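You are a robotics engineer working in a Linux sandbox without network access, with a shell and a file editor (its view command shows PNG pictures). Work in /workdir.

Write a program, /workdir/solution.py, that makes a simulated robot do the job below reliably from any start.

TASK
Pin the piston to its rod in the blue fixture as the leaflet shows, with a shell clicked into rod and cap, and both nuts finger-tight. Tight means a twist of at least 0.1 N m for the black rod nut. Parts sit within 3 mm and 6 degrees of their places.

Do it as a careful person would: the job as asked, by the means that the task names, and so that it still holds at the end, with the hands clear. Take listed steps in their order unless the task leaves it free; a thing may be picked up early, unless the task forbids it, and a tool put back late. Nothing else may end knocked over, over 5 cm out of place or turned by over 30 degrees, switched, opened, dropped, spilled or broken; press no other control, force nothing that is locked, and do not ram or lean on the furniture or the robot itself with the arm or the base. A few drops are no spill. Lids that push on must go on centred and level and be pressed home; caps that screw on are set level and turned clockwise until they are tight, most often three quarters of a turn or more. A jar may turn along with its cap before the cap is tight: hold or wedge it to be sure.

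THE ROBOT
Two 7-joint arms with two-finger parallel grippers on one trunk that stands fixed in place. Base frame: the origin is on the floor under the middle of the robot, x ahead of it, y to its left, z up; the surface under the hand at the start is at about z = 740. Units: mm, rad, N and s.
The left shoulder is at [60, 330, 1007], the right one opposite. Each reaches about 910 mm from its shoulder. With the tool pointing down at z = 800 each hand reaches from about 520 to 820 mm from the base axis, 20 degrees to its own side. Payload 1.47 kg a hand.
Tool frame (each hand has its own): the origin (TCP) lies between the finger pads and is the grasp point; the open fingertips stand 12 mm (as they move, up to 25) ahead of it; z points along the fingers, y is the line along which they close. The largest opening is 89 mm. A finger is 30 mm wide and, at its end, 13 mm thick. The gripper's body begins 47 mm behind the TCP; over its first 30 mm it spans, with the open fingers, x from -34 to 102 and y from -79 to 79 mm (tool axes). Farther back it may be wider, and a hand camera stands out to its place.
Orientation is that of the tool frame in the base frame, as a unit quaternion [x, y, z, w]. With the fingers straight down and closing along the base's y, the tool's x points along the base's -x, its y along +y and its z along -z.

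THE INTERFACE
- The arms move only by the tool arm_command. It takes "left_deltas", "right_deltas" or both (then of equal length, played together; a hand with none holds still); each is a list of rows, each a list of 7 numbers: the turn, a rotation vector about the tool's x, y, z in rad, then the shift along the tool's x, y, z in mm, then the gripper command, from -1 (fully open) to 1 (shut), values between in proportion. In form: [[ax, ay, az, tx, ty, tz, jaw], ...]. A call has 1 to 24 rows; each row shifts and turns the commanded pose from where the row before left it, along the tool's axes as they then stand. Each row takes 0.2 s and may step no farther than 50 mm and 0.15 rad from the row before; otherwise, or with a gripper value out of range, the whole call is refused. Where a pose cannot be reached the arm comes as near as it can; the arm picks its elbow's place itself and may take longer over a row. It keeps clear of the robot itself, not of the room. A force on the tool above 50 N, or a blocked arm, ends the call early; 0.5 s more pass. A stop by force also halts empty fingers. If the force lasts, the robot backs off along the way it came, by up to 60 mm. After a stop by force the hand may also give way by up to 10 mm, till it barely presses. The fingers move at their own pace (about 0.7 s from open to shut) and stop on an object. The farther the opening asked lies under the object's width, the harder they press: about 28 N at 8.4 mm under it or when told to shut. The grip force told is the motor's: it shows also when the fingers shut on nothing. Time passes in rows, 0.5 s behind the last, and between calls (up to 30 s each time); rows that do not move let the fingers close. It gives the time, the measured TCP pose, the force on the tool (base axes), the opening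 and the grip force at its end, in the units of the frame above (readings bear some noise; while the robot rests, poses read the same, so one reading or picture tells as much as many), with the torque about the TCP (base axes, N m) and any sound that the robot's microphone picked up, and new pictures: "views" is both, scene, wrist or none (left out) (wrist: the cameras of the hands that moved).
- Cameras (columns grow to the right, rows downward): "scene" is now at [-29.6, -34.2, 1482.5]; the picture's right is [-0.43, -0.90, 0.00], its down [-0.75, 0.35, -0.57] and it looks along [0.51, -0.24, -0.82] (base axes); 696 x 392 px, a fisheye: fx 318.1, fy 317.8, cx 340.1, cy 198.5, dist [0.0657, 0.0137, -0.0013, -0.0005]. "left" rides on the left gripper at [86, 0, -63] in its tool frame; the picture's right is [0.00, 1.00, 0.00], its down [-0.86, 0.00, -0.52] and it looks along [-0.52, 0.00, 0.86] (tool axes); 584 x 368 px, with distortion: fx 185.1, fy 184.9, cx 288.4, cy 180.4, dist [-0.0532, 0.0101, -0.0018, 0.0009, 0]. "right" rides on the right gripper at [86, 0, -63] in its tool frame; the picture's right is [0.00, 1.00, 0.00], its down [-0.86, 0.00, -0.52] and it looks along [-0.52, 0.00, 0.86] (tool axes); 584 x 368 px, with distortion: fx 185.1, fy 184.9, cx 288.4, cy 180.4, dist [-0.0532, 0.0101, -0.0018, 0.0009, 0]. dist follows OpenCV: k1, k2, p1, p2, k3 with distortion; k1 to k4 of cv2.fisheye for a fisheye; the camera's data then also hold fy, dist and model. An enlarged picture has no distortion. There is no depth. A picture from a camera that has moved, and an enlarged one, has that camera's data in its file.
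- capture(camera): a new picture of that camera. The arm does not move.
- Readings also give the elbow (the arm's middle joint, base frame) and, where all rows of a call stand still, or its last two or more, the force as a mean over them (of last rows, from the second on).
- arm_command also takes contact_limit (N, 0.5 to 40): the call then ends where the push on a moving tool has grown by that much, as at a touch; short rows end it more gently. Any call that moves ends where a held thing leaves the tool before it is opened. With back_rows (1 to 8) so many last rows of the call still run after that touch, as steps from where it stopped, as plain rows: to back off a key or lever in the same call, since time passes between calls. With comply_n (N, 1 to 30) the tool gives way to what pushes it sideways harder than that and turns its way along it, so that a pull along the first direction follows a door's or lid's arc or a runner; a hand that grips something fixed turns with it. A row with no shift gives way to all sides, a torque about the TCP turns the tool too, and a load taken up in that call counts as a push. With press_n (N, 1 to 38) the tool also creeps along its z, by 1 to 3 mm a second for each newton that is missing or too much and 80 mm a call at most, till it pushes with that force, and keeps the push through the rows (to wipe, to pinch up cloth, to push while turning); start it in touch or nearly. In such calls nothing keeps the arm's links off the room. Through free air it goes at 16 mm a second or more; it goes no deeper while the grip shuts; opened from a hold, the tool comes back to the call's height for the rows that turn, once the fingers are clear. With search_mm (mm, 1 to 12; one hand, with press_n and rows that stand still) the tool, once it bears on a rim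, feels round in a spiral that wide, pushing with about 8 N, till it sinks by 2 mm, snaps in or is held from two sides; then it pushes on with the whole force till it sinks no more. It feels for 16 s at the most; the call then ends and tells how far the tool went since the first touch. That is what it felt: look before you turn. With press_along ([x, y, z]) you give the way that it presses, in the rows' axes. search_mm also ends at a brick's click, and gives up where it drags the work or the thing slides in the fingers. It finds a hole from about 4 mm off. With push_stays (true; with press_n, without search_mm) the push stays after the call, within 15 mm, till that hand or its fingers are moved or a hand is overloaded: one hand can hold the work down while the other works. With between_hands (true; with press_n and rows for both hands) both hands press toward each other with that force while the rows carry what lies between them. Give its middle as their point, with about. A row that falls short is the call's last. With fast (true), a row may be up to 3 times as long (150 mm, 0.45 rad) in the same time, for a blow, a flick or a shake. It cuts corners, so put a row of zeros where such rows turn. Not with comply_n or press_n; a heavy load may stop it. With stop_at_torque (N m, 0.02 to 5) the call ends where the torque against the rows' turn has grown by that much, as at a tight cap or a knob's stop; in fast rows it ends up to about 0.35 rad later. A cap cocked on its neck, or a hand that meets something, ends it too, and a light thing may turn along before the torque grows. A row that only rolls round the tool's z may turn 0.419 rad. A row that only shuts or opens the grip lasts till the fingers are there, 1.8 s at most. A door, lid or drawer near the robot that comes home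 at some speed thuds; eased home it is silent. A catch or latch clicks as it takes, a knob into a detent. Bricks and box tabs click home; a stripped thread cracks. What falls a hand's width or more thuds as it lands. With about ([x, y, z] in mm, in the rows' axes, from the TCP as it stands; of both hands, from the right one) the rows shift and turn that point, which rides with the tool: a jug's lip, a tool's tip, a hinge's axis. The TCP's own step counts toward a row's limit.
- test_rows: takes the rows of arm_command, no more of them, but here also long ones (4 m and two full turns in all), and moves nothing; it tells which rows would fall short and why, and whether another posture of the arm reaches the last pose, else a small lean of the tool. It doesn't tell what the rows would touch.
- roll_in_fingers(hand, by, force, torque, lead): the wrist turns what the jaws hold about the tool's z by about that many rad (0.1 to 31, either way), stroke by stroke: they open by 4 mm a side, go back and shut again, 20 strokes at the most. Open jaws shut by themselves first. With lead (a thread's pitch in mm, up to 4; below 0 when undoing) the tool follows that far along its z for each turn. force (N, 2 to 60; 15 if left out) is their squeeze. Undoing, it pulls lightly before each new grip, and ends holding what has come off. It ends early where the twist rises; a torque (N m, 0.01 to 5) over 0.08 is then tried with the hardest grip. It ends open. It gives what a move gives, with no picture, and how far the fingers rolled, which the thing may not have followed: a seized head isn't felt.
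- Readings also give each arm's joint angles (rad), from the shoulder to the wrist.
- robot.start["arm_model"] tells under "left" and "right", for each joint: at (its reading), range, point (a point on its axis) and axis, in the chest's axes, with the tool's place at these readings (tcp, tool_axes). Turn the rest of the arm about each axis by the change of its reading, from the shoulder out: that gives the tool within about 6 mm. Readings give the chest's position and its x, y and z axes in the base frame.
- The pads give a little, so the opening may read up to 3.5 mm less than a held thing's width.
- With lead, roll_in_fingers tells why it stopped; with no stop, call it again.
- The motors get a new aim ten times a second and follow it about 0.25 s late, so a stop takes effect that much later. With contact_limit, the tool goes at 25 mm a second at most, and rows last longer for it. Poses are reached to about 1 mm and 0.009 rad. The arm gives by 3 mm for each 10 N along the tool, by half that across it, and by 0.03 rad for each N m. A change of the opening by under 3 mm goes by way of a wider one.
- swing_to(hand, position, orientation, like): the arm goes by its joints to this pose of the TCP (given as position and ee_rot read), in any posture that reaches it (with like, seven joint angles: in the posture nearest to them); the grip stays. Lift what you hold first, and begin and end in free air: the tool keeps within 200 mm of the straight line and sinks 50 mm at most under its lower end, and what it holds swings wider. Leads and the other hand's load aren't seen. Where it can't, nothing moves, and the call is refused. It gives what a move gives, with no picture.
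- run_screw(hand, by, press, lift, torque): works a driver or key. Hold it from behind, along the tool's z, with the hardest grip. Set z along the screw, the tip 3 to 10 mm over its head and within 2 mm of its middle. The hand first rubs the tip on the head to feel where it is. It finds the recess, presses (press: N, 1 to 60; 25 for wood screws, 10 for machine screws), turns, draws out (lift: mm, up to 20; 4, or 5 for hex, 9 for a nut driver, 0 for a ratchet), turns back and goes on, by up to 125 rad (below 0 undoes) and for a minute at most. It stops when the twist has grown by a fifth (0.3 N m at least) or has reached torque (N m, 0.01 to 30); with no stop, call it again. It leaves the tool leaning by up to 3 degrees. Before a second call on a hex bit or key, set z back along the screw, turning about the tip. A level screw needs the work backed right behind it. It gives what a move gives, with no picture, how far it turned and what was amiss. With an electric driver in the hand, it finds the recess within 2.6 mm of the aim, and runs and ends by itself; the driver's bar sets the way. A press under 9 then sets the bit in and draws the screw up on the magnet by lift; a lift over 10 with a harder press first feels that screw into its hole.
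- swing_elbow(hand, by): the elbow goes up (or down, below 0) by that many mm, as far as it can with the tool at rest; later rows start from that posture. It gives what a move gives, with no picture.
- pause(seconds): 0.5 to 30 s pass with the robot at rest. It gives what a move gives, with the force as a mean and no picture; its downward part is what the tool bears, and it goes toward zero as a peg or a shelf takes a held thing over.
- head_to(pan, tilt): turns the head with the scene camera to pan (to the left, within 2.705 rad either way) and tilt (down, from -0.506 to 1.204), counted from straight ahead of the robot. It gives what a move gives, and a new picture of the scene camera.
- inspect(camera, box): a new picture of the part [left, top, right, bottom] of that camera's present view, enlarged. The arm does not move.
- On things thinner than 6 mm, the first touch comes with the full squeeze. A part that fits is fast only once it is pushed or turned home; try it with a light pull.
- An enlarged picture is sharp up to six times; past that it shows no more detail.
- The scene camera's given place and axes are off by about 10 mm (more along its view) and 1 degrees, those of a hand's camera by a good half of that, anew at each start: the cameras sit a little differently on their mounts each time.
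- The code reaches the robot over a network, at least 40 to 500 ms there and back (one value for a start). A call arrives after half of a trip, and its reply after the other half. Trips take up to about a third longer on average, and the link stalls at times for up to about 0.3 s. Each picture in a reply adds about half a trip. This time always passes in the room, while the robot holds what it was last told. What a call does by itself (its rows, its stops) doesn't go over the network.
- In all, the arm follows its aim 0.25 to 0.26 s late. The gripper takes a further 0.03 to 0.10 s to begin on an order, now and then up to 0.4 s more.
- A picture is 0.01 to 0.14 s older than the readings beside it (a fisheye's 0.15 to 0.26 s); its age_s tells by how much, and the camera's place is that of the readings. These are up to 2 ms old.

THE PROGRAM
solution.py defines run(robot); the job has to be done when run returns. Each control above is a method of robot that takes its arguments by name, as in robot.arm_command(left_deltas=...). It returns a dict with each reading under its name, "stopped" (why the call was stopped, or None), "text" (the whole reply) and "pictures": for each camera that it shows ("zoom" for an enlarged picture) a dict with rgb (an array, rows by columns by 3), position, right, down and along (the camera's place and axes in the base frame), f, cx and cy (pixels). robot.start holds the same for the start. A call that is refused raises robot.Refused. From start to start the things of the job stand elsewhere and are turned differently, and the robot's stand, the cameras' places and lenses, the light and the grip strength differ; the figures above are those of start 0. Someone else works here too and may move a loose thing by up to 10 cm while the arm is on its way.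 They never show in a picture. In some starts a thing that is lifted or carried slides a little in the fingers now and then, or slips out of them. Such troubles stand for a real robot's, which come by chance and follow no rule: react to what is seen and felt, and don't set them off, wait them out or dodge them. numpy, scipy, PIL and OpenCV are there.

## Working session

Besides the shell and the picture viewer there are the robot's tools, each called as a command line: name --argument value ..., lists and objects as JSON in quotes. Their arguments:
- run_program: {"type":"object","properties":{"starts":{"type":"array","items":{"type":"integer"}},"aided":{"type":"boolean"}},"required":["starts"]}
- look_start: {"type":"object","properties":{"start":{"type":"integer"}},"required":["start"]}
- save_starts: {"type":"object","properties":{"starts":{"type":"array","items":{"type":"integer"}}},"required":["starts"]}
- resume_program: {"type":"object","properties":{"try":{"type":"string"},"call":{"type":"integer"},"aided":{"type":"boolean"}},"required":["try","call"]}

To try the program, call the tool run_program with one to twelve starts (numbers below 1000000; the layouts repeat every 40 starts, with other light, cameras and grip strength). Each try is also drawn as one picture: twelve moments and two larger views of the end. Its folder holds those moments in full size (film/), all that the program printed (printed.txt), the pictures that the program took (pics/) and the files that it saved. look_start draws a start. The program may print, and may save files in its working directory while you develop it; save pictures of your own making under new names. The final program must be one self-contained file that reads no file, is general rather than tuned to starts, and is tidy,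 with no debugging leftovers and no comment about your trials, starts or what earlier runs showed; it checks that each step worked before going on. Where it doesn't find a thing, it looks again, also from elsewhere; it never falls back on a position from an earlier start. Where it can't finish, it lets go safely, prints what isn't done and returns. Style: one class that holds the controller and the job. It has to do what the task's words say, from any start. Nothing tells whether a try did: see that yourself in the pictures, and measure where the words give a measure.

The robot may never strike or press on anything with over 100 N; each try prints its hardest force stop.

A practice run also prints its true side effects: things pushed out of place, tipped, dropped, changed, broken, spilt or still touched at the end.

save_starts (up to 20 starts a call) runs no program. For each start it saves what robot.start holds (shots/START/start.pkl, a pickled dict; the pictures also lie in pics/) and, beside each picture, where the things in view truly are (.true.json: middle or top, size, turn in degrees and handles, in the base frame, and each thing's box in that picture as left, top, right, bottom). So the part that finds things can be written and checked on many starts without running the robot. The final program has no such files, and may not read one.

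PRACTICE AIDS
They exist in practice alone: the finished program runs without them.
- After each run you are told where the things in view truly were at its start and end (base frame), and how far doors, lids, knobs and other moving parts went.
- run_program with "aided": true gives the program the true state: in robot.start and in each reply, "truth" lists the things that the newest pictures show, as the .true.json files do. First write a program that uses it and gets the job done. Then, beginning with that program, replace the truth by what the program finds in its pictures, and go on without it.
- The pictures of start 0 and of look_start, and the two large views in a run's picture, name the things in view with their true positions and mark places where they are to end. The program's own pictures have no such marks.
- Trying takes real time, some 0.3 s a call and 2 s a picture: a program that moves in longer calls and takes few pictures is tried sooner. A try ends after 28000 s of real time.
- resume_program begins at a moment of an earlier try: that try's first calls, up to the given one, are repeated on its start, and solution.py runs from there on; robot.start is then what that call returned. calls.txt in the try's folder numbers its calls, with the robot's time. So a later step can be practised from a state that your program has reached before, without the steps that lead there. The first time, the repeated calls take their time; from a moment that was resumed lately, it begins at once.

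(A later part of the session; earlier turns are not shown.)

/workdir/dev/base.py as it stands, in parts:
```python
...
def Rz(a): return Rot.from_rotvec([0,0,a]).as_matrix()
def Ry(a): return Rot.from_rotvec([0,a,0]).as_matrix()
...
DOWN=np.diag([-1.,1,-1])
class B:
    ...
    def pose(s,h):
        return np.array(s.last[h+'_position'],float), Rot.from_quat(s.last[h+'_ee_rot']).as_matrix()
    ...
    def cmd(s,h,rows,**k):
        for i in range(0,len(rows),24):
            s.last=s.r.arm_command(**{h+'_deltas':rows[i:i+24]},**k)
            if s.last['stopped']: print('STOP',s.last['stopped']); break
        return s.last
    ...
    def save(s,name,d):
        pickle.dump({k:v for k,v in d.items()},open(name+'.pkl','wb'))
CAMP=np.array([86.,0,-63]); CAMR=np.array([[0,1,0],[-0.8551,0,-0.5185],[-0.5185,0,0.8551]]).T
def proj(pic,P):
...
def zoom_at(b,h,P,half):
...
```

```bash
cd /workdir; cut -c1-170 runs/005_start0/printed.txt | head -70; ls runs/005_start0/pics/*.png; cat > dev/mont.py <<'E'
import sys
from PIL import Image, ImageDraw
def mont(files,out,cols=3,rot=0,scale=1):
    ims=[Image.open(f).convert('RGB') for f in files]
    ims=[m.rotate(rot).resize((int(m.width*scale),int(m.height*scale)),Image.LANCZOS) for m in ims]
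    w=max(m.width for m in ims);h=max(m.height for m in ims)
    W=Image.new('RGB',(w*cols,h*((len(ims)+cols-1)//cols)))
    for i,m in enumerate(ims):
        ImageDraw.Draw(m).text((3,3),'/'.join(files[i].split('/')[-3::2]),fill=(255,255,0))
        W.paste(m,((i%cols)*w,(i//cols)*h))
    W.save(out)
if __name__=='__main__':
    mont(sys.argv[5:],sys.argv[1],int(sys.argv[2]),int(sys.argv[3]),float(sys.argv[4]))
E
python3 dev/mont.py pics/m1.png 3 180 1 $(ls runs/005_start0/pics/*zoom.png | head -9)
```

```text
go left [ 380  200 1060] err [-0.8  0.3 -1.1] [0. 0. 0.] F [0.5, 0.0, -0.1] gap 88.9 t 2.6
go right [ 450 -260 1050] err [-0.4  1.4  0.9] [-0.11  0.23  0.  ] F [0.2, 1.0, -0.1] gap 88.8 t 4.2
go right [ 640 -255 1100] err [-0.8 -2.6  0.9] [ 0.05 -0.18 -0.1 ] F [0.3, 0.2, -0.6] gap 88.8 t 6.6
zoom [792.0, -104.80000000000001, 1028.0] [360, 134, 434, 194] 6.01 times;  (372, 584, 3)
zoom [792.0, -205.6, 1028.0] [283, 130, 368, 198] 5.41 times;  (372, 584, 3)
zoom [792.0, -306.4, 1028.0] [210, 130, 295, 198] 5.40 times;  (372, 584, 3)
zoom [792.0, -407.2, 1028.0] [144, 134, 219, 194] 5.99 times;  (372, 584, 3)
zoom [775.8, -104.80000000000001, 947.0] [365, 74, 437, 132] 6.02 times;  (372, 584, 3)
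zoom [775.8, -205.6, 947.0] [286, 69, 368, 135] 5.43 times;  (372, 584, 3)
zoom [775.8, -306.4, 947.0] [210, 69, 293, 135] 5.41 times;  (372, 584, 3)
zoom [757.2, -151.0, 854.0] [333, 0, 407, 57] 5.83 times;  (372, 584, 3)
zoom [757.2, -361.0, 854.0] [171, 0, 246, 58] 5.70 times;  (372, 584, 3)
go right [ 450 -260 1050] err [ 1.8  0.5 -0.7] [ 0.11 -0.23 -0.23] F [0.4, 0.2, 0.2] gap 88.8 t 12.8
[ 435.89035727 -270.          936.16637404]
go right [ 451.8 -259.5  980. ] err [-1.   0.2 -0.6] [-0.    0.11  0.23] F [0.7, 0.0, -0.1] gap 88.8 t 13.9
go right [ 435.9 -270.   980. ] err [ 0.21 -0.9   0.1 ] [ 0.25 -0.05 -0.05] F [-0.2, 0.2, 0.5] gap 88.8 t 15.5
go right [ 435.9 -270.   936.2] err [0.71 0.   0.93] [-0.22  0.39 -0.06] F [-0.7, 0.5, -0.2] gap 88.8 t 16.4
zoom [590, -270, 800] [221, 126, 356, 234] 3.40 times;  (372, 584, 3)
[ 481.48557029 -178.94558205  949.07976025]
go right [ 436.6 -270.   980. ] err [-0.5 -1.   0.2] [-0.03 -0.33  0.11] F [0.7, -0.1, 0.1] gap 88.8 t 17.8
go right [ 481.5 -178.9  980. ] err [-13.99 -26.55  -1.8 ] [-0.78 -1.4  11.42] F [-0.6, -0.4, 0.8] gap 88.8 t 19.6
go right [ 481.5 -178.9  949.1] err [-13.39 -25.55  28.42] [-0.59 -1.45 11.6 ] F [0.0, -0.8, -0.4] gap 88.8 t 20.6
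zoom [590, -270, 800] [223, 110, 352, 214] 3.53 times;  (372, 584, 3)
[ 620.12132049 -270.          984.64407662]
go right [ 468.1 -204.5  980. ] err [-0.1 -0.3 -0.5] [0.11 0.09 0.13] F [-0.4, -0.7, 0.7] gap 88.8 t 21.9
go right [ 620.1 -270.   984.6] err [-2.32 -1.9   1.06] [-0.1   0.01 -0.45] F [0.2, 0.1, -0.7] gap 88.8 t 24.5
go right [ 620.1 -270.   984.6] err [-1.12  1.    1.06] [-0.17  0.01  0.28] F [-0.1, 0.2, -0.2] gap 88.8 t 25.6
zoom [590, -270, 860] [229, 134, 346, 228] 3.92 times;  (372, 584, 3)
[ 513.75383887 -270.          927.13622143]
go right [ 619. -269.  980.] err [ 2.4  0.3 -0.5] [0. 0. 0.] F [0.3, 0.4, 0.7] gap 88.8 t 27.0
go right [ 513.8 -270.   980. ] err [ 1.05 -0.1  -0.1 ] [ 0.34 -0.03 -0.11] F [-0.5, -0.6, 0.4] gap 88.8 t 29.6
go right [ 513.8 -270.   927.1] err [ 1.65  0.2  -0.04] [-0.11  0.2  -0.12] F [1.0, -0.3, -0.8] gap 88.8 t 30.8
zoom [570, -270, 760] [240, 141, 336, 218] 4.79 times;  (372, 584, 3)
[ 372.48008081 -302.          839.83346672]
go right [ 515.4 -269.8  980. ] err [-3.  -2.5  0.1] [-0.11  0.   -0.  ] F [0.2, -0.9, -0.2] gap 88.8 t 32.5
go right [ 372.5 -302.   980. ] err [-0.58  2.6  -1.7 ] [ 0.22  0.01 -0.05] F [-0.7, 0.8, 0.1] gap 88.8 t 34.8
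go right [ 372.5 -302.   839.8] err [ 0.32 -0.4  -0.53] [-0.11  0.01  0.03] F [-0.1, 1.2, 0.5] gap 88.8 t 36.5
zoom [338, -302, 765] [234, 136, 343, 223] 4.24 times;  (372, 584, 3)
[ 327.62088551 -291.62088551  846.07694912]
go right [ 372.8 -302.4  980. ] err [0.6 1.4 3.1] [ 0.   -0.22  0.  ] F [0.3, -0.2, -0.5] gap 88.8 t 38.4
go right [ 327.6 -291.6  980. ] err [ 0.98 -1.38 -0.8 ] [-0.17  0.16  0.18] F [0.2, 0.4, -0.3] gap 88.8 t 40.8
go right [ 327.6 -291.6  846.1] err [ 1.68 -1.48 39.12] [0.34 0.19 0.21] F [0.0, -0.2, 0.3] gap 88.8 t 42.2
zoom [338, -302, 765] [241, 119, 334, 192] 5.05 times;  (372, 584, 3)
[ 334.23378793 -280.64074997  844.48913007]
go right [ 329.3 -293.1  980. ] err [-3.3  0.3 -0.1] [ 0.06 -0.15  0.01] F [-0.3, 0.3, -0.8] gap 88.8 t 43.9
go right [ 334.2 -280.6  980. ] err [-5.33 -8.56  0.6 ] [ 2.94  1.82 22.83] F [-0.4, -1.3, -0.4] gap 88.8 t 45.3
go right [ 334.2 -280.6  844.5] err [ -5.63  -9.46 135.31] [ 3.01  1.9  22.82] F [0.7, 0.4, -0.1] gap 88.8 t 46.4
zoom [338, -302, 765] [258, 92, 323, 144] 7.03 times;  (372, 584, 3)
[ 404.97973104 -357.20692439  848.07694912]
go right [ 328.6 -290.1  980. ] err [0.1 0.2 0.1] [0. 0. 0.] F [-1.0, 0.3, -0.4] gap 88.8 t 47.8
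go right [ 405.  -357.2  980. ] err [-34.28  28.01  -0.3 ] [-0.13  0.47  5.61] F [0.0, 0.2, -0.3] gap 88.8 t 49.0
go right [ 405.  -357.2  848.1] err [-34.38  26.81 129.82] [-0.19  0.38  5.62] F [0.1, 0.8, 0.5] gap 88.8 t 49.9
zoom [410, -371, 767] [270, 122, 330, 170] 7.70 times;  (372, 584, 3)
[ 412.48008081 -176.          828.83346672]
go right [ 370.6 -330.4  980. ] err [ 0.7 -1.4 -0.1] [0. 0. 0.] F [0.9, -0.7, 0.3] gap 88.8 t 51.3
go right [ 412.4 -176.   980. ] err [ 0.02 -0.2   0.  ] [-0.03  0.01  0.36] F [0.2, -0.7, -0.3] gap 88.8 t 54.1
go right [ 412.4 -176.   830. ] err [ 0.72  1.4  -3.4 ] [ 0.06  0.12 -0.25] F [0.5, -0.1, 0.9] gap 88.8 t 55.6
zoom [378, -176, 754] [231, 136, 341, 224] 4.19 times;  (372, 584, 3)
[ 357.49288315 -168.9388334   833.48913007]
go right [ 413.1 -174.6  980. ] err [ 1.4 -0.6  3.4] [-0.03 -0.33 -0.11] F [-0.1, 0.3, -0.4] gap 88.8 t 57.6
go right [ 357.5 -168.9  980. ] err [-1.89 -1.26 -0.9 ] [-0.06 -0.08  0.2 ] F [-0.5, -0.2, -0.8] gap 88.8 t 59.6
go right [ 357.5 -168.9  833.5] err [ -1.69  -0.86 130.51] [0.19 0.12 0.36] F [-0.3, -0.3, -0.4] gap 88.8 t 60.5
zoom [378, -176, 754] [255, 90, 322, 143] 6.88 times;  (372, 584, 3)
[340.37277213 -80.70219261 829.48913007]
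go right [ 355.8 -169.8  980. ] err [0.4 0.6 1.2] [-0.13 -0.09 -0.01] F [0.6, 0.2, -0.2] gap 88.8 t 61.9
go right [339.9 -80.9 980. ] err [  9.81 -52.44   0.1 ] [ -0.07   0.08 -22.28] F [-0.3, -0.2, -0.6] gap 88.8 t 63.2
go right [339.9 -80.9 830. ] err [  9.81 -52.64 150.1 ] [  0.04   0.1  -22.27] F [0.1, 0.1, 0.3] gap 88.8 t 64.2
zoom [361, -74, 750] [299, 76, 359, 124] 7.45 times;  (372, 584, 3)
[393.79250554 -63.34506906 824.83346672]
go right [ 349.7 -133.5  980. ] err [0.  0.  0.1] [-0.11  0.   -0.01] F [1.2, 0.4, -0.2] gap 88.8 t 65.5
runs/005_start0/pics/000_left.png
runs/005_start0/pics/000_right.png
runs/005_start0/pics/000_scene.png
runs/005_start0/pics/005_right.png
runs/005_start0/pics/006_zoom.png
runs/005_start0/pics/007_zoom.png
runs/005_start0/pics/008_zoom.png
runs/005_start0/pics/009_zoom.png
runs/005_start0/pics/010_zoom.png
runs/005_start0/pics/011_zoom.png
runs/005_start0/pics/012_zoom.png
runs/005_start0/pics/013_zoom.png
runs/005_start0/pics/014_zoom.png
runs/005_start0/pics/020_zoom.png
runs/005_start0/pics/025_zoom.png
runs/005_start0/pics/030_zoom.png
runs/005_start0/pics/035_zoom.png
runs/005_start0/pics/040_zoom.png
runs/005_start0/pics/045_zoom.png
runs/005_start0/pics/049_zoom.png
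runs/005_start0/pics/054_zoom.png
runs/005_start0/pics/059_zoom.png
runs/005_start0/pics/064_zoom.png
runs/005_start0/pics/068_zoom.png
runs/005_start0/pics/073_zoom.png
runs/005_start0/pics/078_zoom.png
runs/005_start0/pics/083_zoom.png
runs/005_start0/pics/088_zoom.png
```

View /workdir/pics/m1.png

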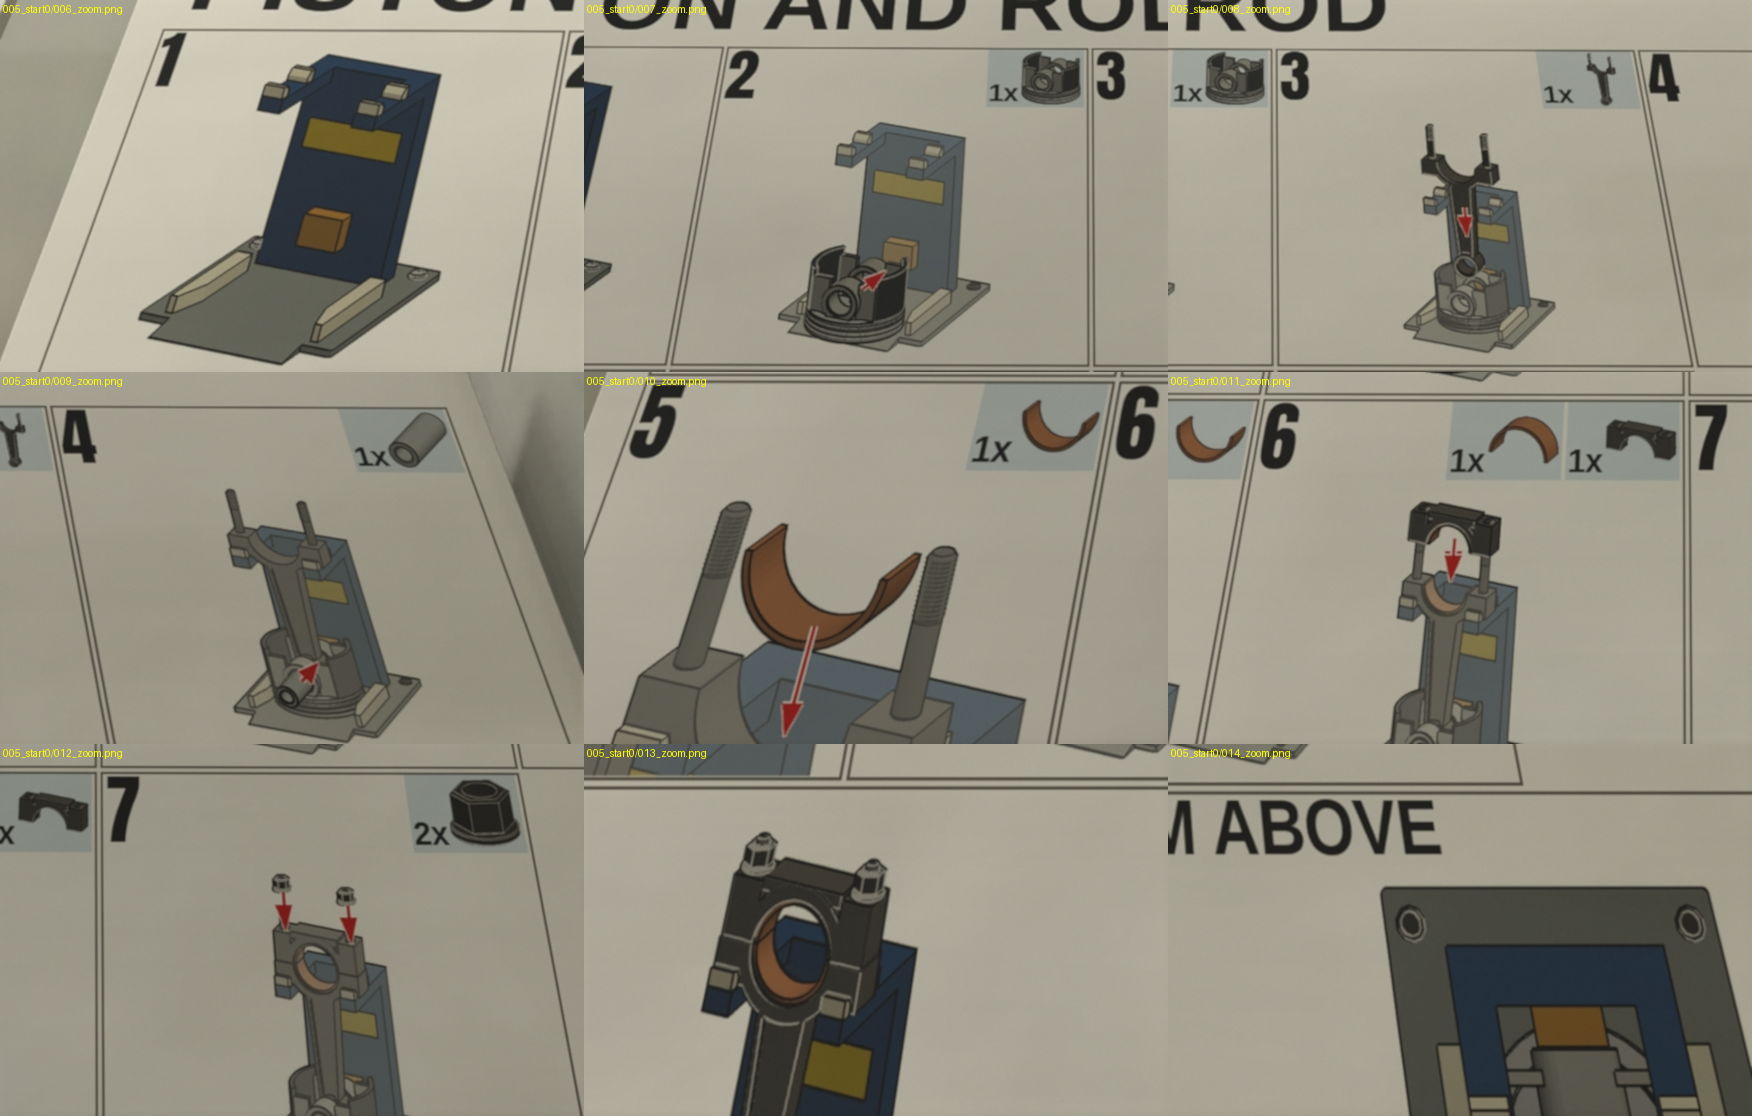

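```bash
cd /workdir; python3 dev/mont.py pics/m1.png 3 180 1 $(ls runs/005_start0/pics/*zoom.png | tail -15)
```

```text
(no output)
```

View /workdir/pics/m1.png

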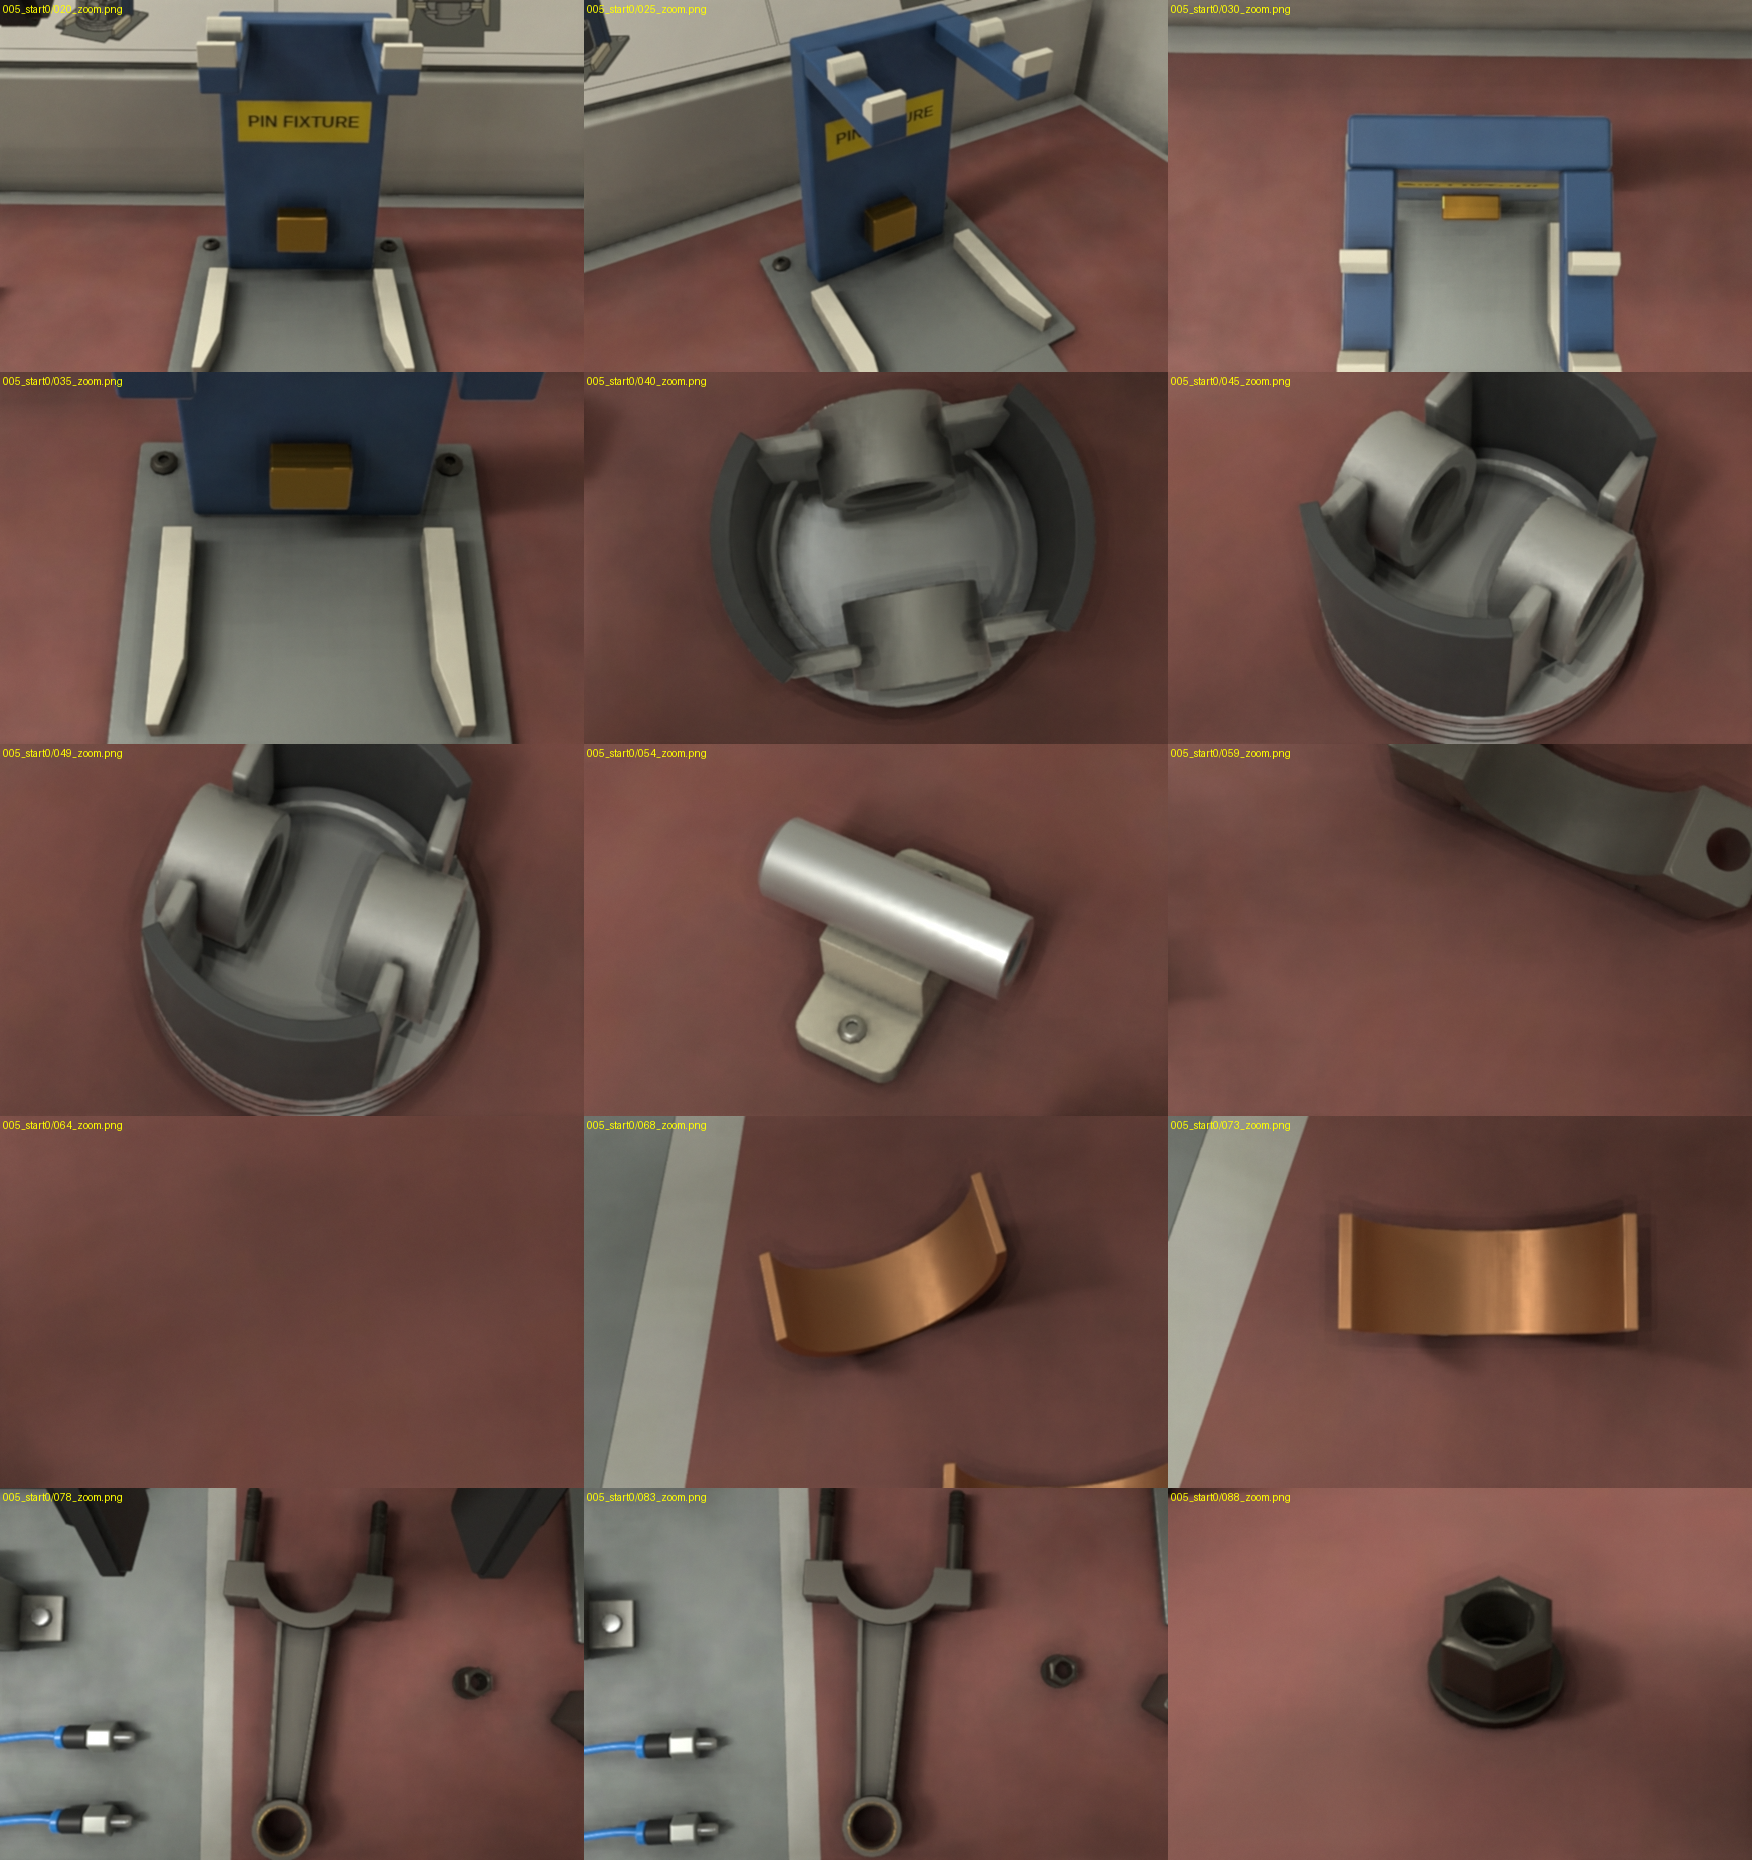

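```bash
cd /workdir
python3 - <<'E'
import pickle,numpy as np
np.set_printoptions(precision=3,suppress=True,linewidth=150)
from scipy.spatial.transform import Rotation as Rot
for s in [0,1,7]:
  d=pickle.load(open(f'shots/{s}/start.pkl','rb'))
  for h in ['left','right']:
    m=d['arm_model'][h]
    P=np.array(m['point']);A=np.array(m['axis']);tcp=np.array(m['tcp']);R=np.array(m['tool_axes']).T
    q=-np.array(m['at'])
    for i in range(6,-1,-1):
        r=Rot.from_rotvec(A[i]/np.linalg.norm(A[i])*q[i]).as_matrix()
        P[i+1:]=(P[i+1:]-P[i])@r.T+P[i];A[i+1:]=A[i+1:]@r.T;tcp=r@(tcp-P[i])+P[i];R=r@R
    if s==0: print(h);print(np.c_[P,A]);print(tcp);print(R)
    print(s,h,tcp,np.array(m['tcp'])+d['chest position']-d[h+'_position'])
    p=d['pictures'][h];print({k:p[k] for k in ['f','fy','cx','cy','dist']})
    T=Rot.from_quat(d[h+'_ee_rot']).as_matrix();print(T.T@(p['position']-d[h+'_position']),T.T@p['along'],T.T@p['right'])
E
```

```text
left
[[ 60.    330.      0.      0.      0.     -1.   ]
 [ 60.    330.      0.      0.      1.      0.   ]
 [ 60.045 329.979 292.998  -0.     -0.     -1.   ]
 [112.558 330.012 292.971  -0.      1.     -0.   ]
 [ 35.044 329.968 635.414  -0.     -0.     -1.   ]
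 [ 35.044 329.968 635.414  -0.      1.      0.   ]
 [-41.013 329.963 732.422  -0.     -0.     -1.   ]]
[-41.008 329.949 882.222]
[[-1.  0.  0.]
 [-0. -1.  0.]
 [ 0.  0.  1.]]
0 left [-41.008 329.949 882.222] [ 0.  -0.1  0.2]
{'f': 185.1, 'fy': 184.9, 'cx': 288.4, 'cy': 180.4, 'dist': array([-0.053,  0.01 , -0.002,  0.001,  0.   ])}
[ 86.   -0.1 -63.8] [-0.518  0.001  0.855] [-0.     1.    -0.001]
right
[[  60.    -330.       0.       0.       0.       1.   ]
 [  60.    -330.       0.       0.       1.       0.   ]
 [  60.067 -330.001  292.966    0.       0.       1.   ]
 [ 112.576 -329.991  293.013    0.       1.       0.   ]
 [  35.163 -330.045  635.486    0.      -0.       1.   ]
 [  35.163 -330.045  635.486    0.       1.       0.   ]
 [ -40.853 -329.976  732.493    0.      -0.       1.   ]]
[ -40.855 -329.969  882.293]
[[-1. -0.  0.]
 [ 0. -1. -0.]
 [ 0. -0.  1.]]
0 right [ -40.855 -329.969  882.293] [-0.2  0.  -0.1]
{'f': 185.1, 'fy': 184.9, 'cx': 288.4, 'cy': 180.4, 'dist': array([-0.053,  0.01 , -0.002,  0.001,  0.   ])}
[ 86.4   0.7 -62. ] [-0.518  0.001  0.855] [-0.     1.    -0.001]
1 left [-40.977 330.067 882.295] [ 0.2 -0.2  0.1]
{'f': 185.1, 'fy': 184.9, 'cx': 288.4, 'cy': 180.4, 'dist': array([-0.053,  0.01 , -0.002,  0.001,  0.   ])}
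[ 86.5  -0.2 -63.5] [-0.518 -0.001  0.855] [-0.002  1.    -0.   ]
1 right [ -41.051 -329.942  882.314] [0.1 0.  0.4]
{'f': 185.1, 'fy': 184.9, 'cx': 288.4, 'cy': 180.4, 'dist': array([-0.053,  0.01 , -0.002,  0.001,  0.   ])}
[ 86.6  -1.1 -62.3] [-0.518 -0.001  0.856] [-0.002  1.     0.   ]
7 left [-41.123 329.962 882.343] [-0.2  0.1 -0.2]
{'f': 185.1, 'fy': 184.9, 'cx': 288.4, 'cy': 180.4, 'dist': array([-0.053,  0.01 , -0.002,  0.001,  0.   ])}
[ 86.7   0.1 -63.5] [-0.517  0.002  0.856] [ 0.001  1.    -0.001]
7 right [ -40.967 -329.851  882.27 ] [ 0.1 -0.1  0. ]
{'f': 185.1, 'fy': 184.9, 'cx': 288.4, 'cy': 180.4, 'dist': array([-0.053,  0.01 , -0.002,  0.001,  0.   ])}
[ 86.8  -1.  -62.2] [-0.517  0.002  0.856] [ 0.001  1.    -0.001]
```

```bash
cd /workdir; python3 - <<'E'
import pickle,numpy as np
np.set_printoptions(precision=3,suppress=True,linewidth=150)
S=set()
for s in range(40):
  d=pickle.load(open(f'shots/{s}/start.pkl','rb'))
  for h in ['left','right','scene']:
    p=d['pictures'][h];S.add((h,p['f'],p['fy'],p['cx'],p['cy'],tuple(p['dist'])))
print(S)
E
cat > dev/kin.py <<'E'
import numpy as np
from scipy.spatial.transform import Rotation as Rot
def rot(a,t):
    x,y,z=a; c,s=np.cos(t),np.sin(t); C=1-c
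    return np.array([[c+x*x*C,x*y*C-z*s,x*z*C+y*s],[y*x*C+z*s,c+y*y*C,y*z*C-x*s],[z*x*C-y*s,z*y*C+x*s,c+z*z*C]])
class Arm:
    def __init__(s,start,h):
        m=start['arm_model'][h]; c=np.array(start['chest position'])
        s.at=np.array(m['at']); s.P=np.array(m['point'])+c; s.A=np.array(m['axis']); s.A/=np.linalg.norm(s.A,axis=1)[:,None]
        s.tcp=np.array(m['tcp'])+c; s.R=Rot.from_matrix(np.array(m['tool_axes']).T).as_matrix(); s.lim=np.array(m['range'])
    def fk(s,q):
        R=np.eye(3);t=np.zeros(3);P=np.empty((7,3));A=np.empty((7,3))
        for i in range(7):
            P[i]=R@s.P[i]+t;A[i]=R@s.A[i]
            R=R@rot(s.A[i],q[i]-s.at[i]); t=P[i]-R@s.P[i]
        return R@s.tcp+t,R@s.R,P,A
    def ik(s,p,R,q0,pref=None,n=60):
        q=np.array(q0,float)
        for it in range(n):
            x,Q,P,A=s.fk(q)
            e=np.r_[(p-x)/300,Rot.from_matrix(R@Q.T).as_rotvec()]
            J=np.r_[np.cross(A,x-P).T/300,A.T]
            Ji=J.T@np.linalg.inv(J@J.T+1e-4*np.eye(6))
            dq=Ji@e
            if pref is not None and it<n-10:
                g=np.array([0,0,-1,0,-.3,0,0])*q*0.5
                dq+=(np.eye(7)-Ji@J)@g
            dq*=min(1,0.4/max(abs(dq).max(),1e-9))
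            q=np.clip(q+dq,s.lim[:,0]+.03,s.lim[:,1]-.03)
            if abs(dq).max()<1e-4: break
        x,Q,P,A=s.fk(q)
        return q,np.linalg.norm(p-x)+300*np.linalg.norm(Rot.from_matrix(R@Q.T).as_rotvec())
E
cat > dev/e3.py <<'E'
def run(robot):
    b=B(robot); arm=Arm(robot.start,'right'); log=[]
    rad=np.radians
    b.go('left',[380,250,1060],DOWN)
    b.go('right',[420,-230,1080],DOWN)
    def tool(psi,tilt=0): return Rz(rad(psi))@Ry(-rad(tilt))@np.diag([1.,-1,-1])
    p=np.array([450,-200,1050.]);R=tool(0)
    q,e=arm.ik(p,R,[0,0,0,1.5,0,1.5,0],1);print(q,e)
    b.last=robot.swing_to(hand='right',position=p.tolist(),orientation=Rot.from_matrix(R).as_quat().tolist(),like=q.tolist()); print(b.last['text'])
    cp,cR=p,R
    def go(p,R,**k):
        nonlocal cp,cR
        rows=b.rows('right',p,R,-1.,p0=cp,R0=cR)
        t=robot.test_rows(right_deltas=rows[:24]); 
        b.cmd('right',rows,**k); cp,cR=np.array(p,float),R
        x,Q=b.pose('right'); q=np.array(b.last['right_joint angles']); xf,Qf,_,_=arm.fk(q)
        print('go',np.round(p),'err',np.round(x-p,1),np.round(np.degrees(Rot.from_matrix(Q@R.T).as_rotvec()),2),'fk',np.round(xf-x,1),q,t['text'][:200])
        if np.linalg.norm(x-p)>8: print(b.last['text'][:300]); cp,cR=x,Q
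    def shot(P,half):
        z=zoom_at(b,'right',P,half); x,Q=b.pose('right')
        print('  cam in tool',np.round(Q.T@(z['position']-x),2),np.round(Q.T@z['along'],4))
        log.append(dict(pic=z,p=x,R=Q,q=b.last['right_joint angles'],cp=cp,cR=cR))
    def look(P,d,az,el,half):
        # camera looks along azimuth az, el below horizon; tool under the camera's line (camera on top/far side)
        R=tool(az,90-el+31.23); C=R@CAMR
        p=np.array(P,float)-d*C[:,2]-R@CAMP
        go(p,R); shot(P,half)
    F=[575,-270,810]
    for p,psi,tilt in [([470,-270,980],0,30),([400,-270,950],0,55),([400,-270,880],0,70),([430,-170,950],-30,55),([480,-100,950],-60,45),([560,-120,980],-90,40),([600,-200,1000],-90,20),([600,-270,1000],0,10),([520,-270,1000],60,10),([520,-330,1000],90,0),([480,-300,1000],30,30),([470,-270,980],0,30)]:
        go(p,tool(psi,tilt)); robot.capture(camera='right'); shot(F,125)
    # repeatability of small moves
    for d in [[0,0,0],[1,0,0],[0,1,0],[0,0,1],[-1,0,0],[0,-1,0],[0,0,-1],[20,0,0],[-20,0,0],[0,0,0]]:
        go(cp+d,cR)
    pickle.dump(log,open('log.pkl','wb'))
E
cat dev/base.py dev/kin.py dev/e3.py > solution.py; python3 - <<'E'
exec(open('/workdir/dev/base.py').read()); exec(open('/workdir/dev/kin.py').read())
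np.set_printoptions(precision=2,suppress=True,linewidth=150)
d=pickle.load(open('/workdir/shots/0/start.pkl','rb'));arm=Arm(d,'right');rad=np.radians
def tool(psi,tilt=0): return Rz(rad(psi))@Ry(-rad(tilt))@np.diag([1.,-1,-1])
F=[575,-270,810]
for p,psi,tilt in [([470,-270,980],0,30),([400,-270,950],0,55),([400,-270,880],0,70),([430,-170,950],-30,55),([480,-100,950],-60,45),([560,-120,980],-90,40),([600,-200,1000],-90,20),([600,-270,1000],0,10),([520,-270,1000],60,10),([520,-330,1000],90,0),([480,-300,1000],30,30),([470,-270,980],0,30)]:
    R=tool(psi,tilt);p=np.array(p,float);q,e=arm.ik(p,R,[0,0,0,1.5,0,1.5,0],1);C=R@CAMR
    pic=dict(d['pictures']['right'],position=p+R@CAMP,right=C[:,0],down=C[:,1],along=C[:,2])
    print(p,R[:,2],q,round(e,1),arm.fk(q)[2][5],proj(pic,F))
E
```

```text
{('right', 185.1, 184.9, 288.4, 180.4, (np.float64(-0.0532), np.float64(0.0101), np.float64(-0.0018), np.float64(0.0009), np.float64(0.0))), ('left', 185.1, 184.9, 288.4, 180.4, (np.float64(-0.0532), np.float64(0.0101), np.float64(-0.0018), np.float64(0.0009), np.float64(0.0))), ('scene', 318.1, 317.8, 340.1, 198.5, (np.float64(0.0657), np.float64(0.0137), np.float64(-0.0013), np.float64(-0.0005)))}
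[ 470. -270.  980.] [ 0.5   0.   -0.87] [ 0.12 -0.52  0.04  2.69 -0.14  0.45  0.27] 0.0 [ 283.21 -290.6  1157.14] [[288.41 133.43]]
[ 400. -270.  950.] [ 0.82  0.   -0.57] [-0.07 -0.95  0.29  3.13 -0.35 -0.16  0.59] 123.2 [ 177.18 -300.29 1083.05] [[288.41 141.33]]
[ 400. -270.  880.] [ 0.94  0.   -0.34] [ 0.56  0.54 -0.08  3.12  0.45 -1.63  0.27] 26.8 [ 142.74 -290.59  895.65] [[288.41 144.01]]
[ 430. -170.  950.] [ 0.71 -0.41 -0.57] [ 0.74 -0.3   0.07  2.62 -1.21  0.99  2.14] 0.0 [ 243.22 -136.14 1125.1 ] [[297.17 141.04]]
[ 480. -100.  950.] [ 0.35 -0.61 -0.71] [ 0.86  0.2  -0.04  1.96 -0.76  1.35  2.19] 0.0 [ 355.     -6.91 1155.91] [[290.21 105.2 ]]
[ 560. -120.  980.] [ 0.   -0.64 -0.77] [ 0.69  0.57 -0.07  1.3  -0.52  1.7   2.24] 0.0 [ 500.45    2.43 1199.44] [[278.85 128.49]]
[ 600. -200. 1000.] [ 0.   -0.34 -0.94] [ 0.4   0.37 -0.03  1.47 -0.32  1.43  2.  ] 0.0 [ 530.98 -145.56 1242.82] [[305.43 136.31]]
[ 600. -270. 1000.] [ 0.17  0.   -0.98] [ 0.12  0.1  -0.    1.88 -0.02  0.99  0.13] 0.0 [ 482.89 -279.87 1229.96] [[288.4  177.39]]
[ 520. -270. 1000.] [ 0.09  0.15 -0.98] [ 0.07 -0.11 -0.01  2.1   0.16  1.06 -1.06] 0.0 [ 422.84 -306.1  1236.53] [[321.51 143.19]]
[ 520. -330. 1000.] [ 0.  0. -1.] [-0.   -0.05 -0.    2.   -0.    1.19 -1.57] 0.0 [ 443.99 -330.04 1246.8 ] [[332.21  93.71]]
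[ 480. -300. 1000.] [ 0.43  0.25 -0.87] [ 0.08 -0.48 -0.09  2.58  0.38  0.62 -0.79] 0.0 [ 306.04 -337.88 1187.07] [[302.3  141.41]]
[ 470. -270.  980.] [ 0.5   0.   -0.87] [ 0.12 -0.52  0.04  2.69 -0.14  0.45  0.27] 0.0 [ 283.21 -290.6  1157.14] [[288.41 133.43]]
```

```bash
cd /workdir; sed -i 's/(\[400,-270,950\],0,55),(\[400,-270,880\],0,70)/([450,-270,900],0,45),([480,-270,840],0,55),([470,-230,930],0,40)/' dev/e3.py; cat dev/base.py dev/kin.py dev/e3.py > solution.py
```

```text
(no output)
```

run_program --starts '[0]' --aided true

```text
start 0: the program ran to its end; ended at 59 s after 75 calls; force stops 0; side effects: none; picture: runs/006_start0/film.png
truly, at the start (base frame, mm): piston middle [338.0, -302.0, 765.0], turned -79.0 degrees; connecting rod middle [494.0, -71.0, 750.0], turned -96.0 degrees; piston pin middle [410.0, -371.0, 767.0], turned -90.0 degrees; rod cap middle [378.0, -176.0, 754.0], turned 71.0 degrees; bearing shell middle [361.0, -74.0, 750.0], turned -72.0 degrees; bearing shell middle [316.0, -109.0, 750.0], turned -90.0 degrees; black rod nut middle [293.0, -183.0, 745.0], turned -175.0 degrees; black rod nut middle [488.0, -158.0, 745.0], turned -92.0 degrees; air line plug middle [380.0, 28.0, 746.0], turned 90.0 degrees; air line plug middle [420.0, 28.0, 746.0], turned 90.0 degrees; air line plug middle [340.0, 28.0, 746.0], turned 90.0 degrees; air line plug middle [460.0, 28.0, 746.0], turned 90.0 degrees; air line plug middle [300.0, 28.0, 746.0], turned 90.0 degrees
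truly, at the end (base frame, mm): piston middle [338.0, -302.0, 765.0], turned -79.0 degrees; connecting rod middle [494.0, -71.0, 750.0], turned -96.0 degrees; piston pin middle [410.0, -371.0, 767.0], turned -90.0 degrees; rod cap middle [378.0, -176.0, 754.0], turned 71.0 degrees; bearing shell middle [361.0, -74.0, 750.0], turned -72.0 degrees; bearing shell middle [316.0, -109.0, 750.0], turned -90.0 degrees; black rod nut middle [293.0, -183.0, 745.0], turned -175.0 degrees; black rod nut middle [488.0, -158.0, 745.0], turned -92.0 degrees; piston and rod leaflet middle [777.0, -256.0, 953.0], turned -90.0 degrees; air line plug middle [460.0, 28.0, 746.0], turned 90.0 degrees; air line plug middle [420.0, 28.0, 746.0], turned 90.0 degrees; air line plug middle [380.0, 28.0, 746.0], turned 90.0 degrees; air line plug middle [340.0, 28.0, 746.0], turned 90.0 degrees; air line plug middle [300.0, 28.0, 746.0], turned 90.0 degrees; valve bridge middle [415.0, 530.0, 748.0], turned -86.0 degrees; air line chart middle [777.0, 197.0, 953.0], turned -90.0 degrees
am in tool [ 8.661e+01 -5.000e-02 -6.249e+01] [-5.155e-01 -3.000e-04  8.568e-01]
go [ 520 -330 1000] err [0.  0.9 0.1] [-0.24  0.08  0.08] fk [0.2 0.3 0.2] [-1.126 -0.113  1.087  2.     0.103  1.197 -1.653] every row is in reach
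zoom [575, -270, 810] [243, 22, 421, 165] 2.47 times;  (372, 584, 3)
  cam in tool [ 87.14   0.34 -61.77] [-0.5168 -0.0014  0.8561]
go [ 480 -300 1000] err [-0.7 -0.7  0.1] [0.11 0.03 0.03] fk [ 0.2 -0.1  0.2] [-0.934 -0.686  0.761  2.505  1.016  0.984 -1.25 ] every row is in reach
zoom [575, -270, 810] [223, 77, 381, 203] 2.89 times;  (372, 584, 3)
  cam in tool [ 86.72  -0.93 -62.37] [-0.5169  0.0018  0.856 ]
go [ 470 -270  980] err [-0.1 -0.6 -0.1] [ 0.17 -0.16 -0.19] fk [ 0.3 -0.2  0.3] [-0.934 -0.99   0.998  2.602  1.112  0.874 -0.609] every row is in reach
zoom [575, -270, 810] [203, 66, 372, 201] 2.69 times;  (372, 584, 3)
  cam in tool [ 86.05  -0.83 -62.3 ] [-5.161e-01 -3.000e-04  8.566e-01]
go [ 470. -270.  980.] err [ 0.  -0.6  0.1] [ 0.11 -0.27  0.03] fk [-0.2 -0.3 -0.4] [-0.934 -0.988  0.997  2.602  1.11   0.876 -0.613] every row is in reach
go [ 471. -270.  980.] err [-1.1 -0.6  0.1] [ 0.11 -0.27  0.03] fk [-0.1 -0.3 -0.4] [-0.934 -0.988  0.997  2.602  1.11   0.876 -0.613] every row is in reach
go [ 471. -269.  980.] err [-0.7 -0.3 -0.1] [ 0.11 -0.27  0.03] fk [ 0.5 -0.   0. ] [-0.934 -0.986  1.     2.599  1.112  0.874 -0.611] every row is in reach
go [ 471. -269.  981.] err [-0.5 -0.5  0.1] [ 0.11 -0.27  0.03] fk [0.2 0.3 0.1] [-0.934 -0.988  0.997  2.597  1.108  0.878 -0.609] every row is in reach
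go [ 470. -269.  981.] err [-0.3  0.1  0.1] [ 0.11 -0.27  0.03] fk [-0.1 -0.5 -0.4] [-0.93  -0.99   0.995  2.601  1.108  0.878 -0.607] every row is in reach
go [ 470. -270.  981.] err [0.1 0.3 0. ] [ 0.11 -0.27  0.03] fk [-0.3 -0.  -0.4] [-0.93  -0.988  0.995  2.601  1.107  0.876 -0.609] every row is in reach
go [ 470. -270.  980.] err [-0.2  0.3 -0.3] [ 0.11 -0.27  0.03] fk [ 0.1  0.2 -0.1] [-0.93  -0.986  0.997  2.602  1.11   0.874 -0.609] every row is in reach
go [ 490. -270.  980.] err [-0.1  0.5  0.5] [ 0.11 -0.13  0.03] fk [0.3 0.4 0.3] [-0.995 -0.923  1.047  2.541  1.108  0.841 -0.613] every row is in reach
go [ 470. -270.  980.] err [-0.5  0.3  1.4] [ 0.11 -0.27  0.03] fk [-0.2  0.  -0.2] [-0.93  -0.993  0.993  2.602  1.11   0.88  -0.611] every row is in reach
go [ 470. -270.  980.] err [-0.7  0.4  1.4] [ 0.22 -0.27  0.06] fk [ 0.   0.2 -0. ] [-0.93  -0.993  0.993  2.601  1.108  0.881 -0.609] every row is in reach
```

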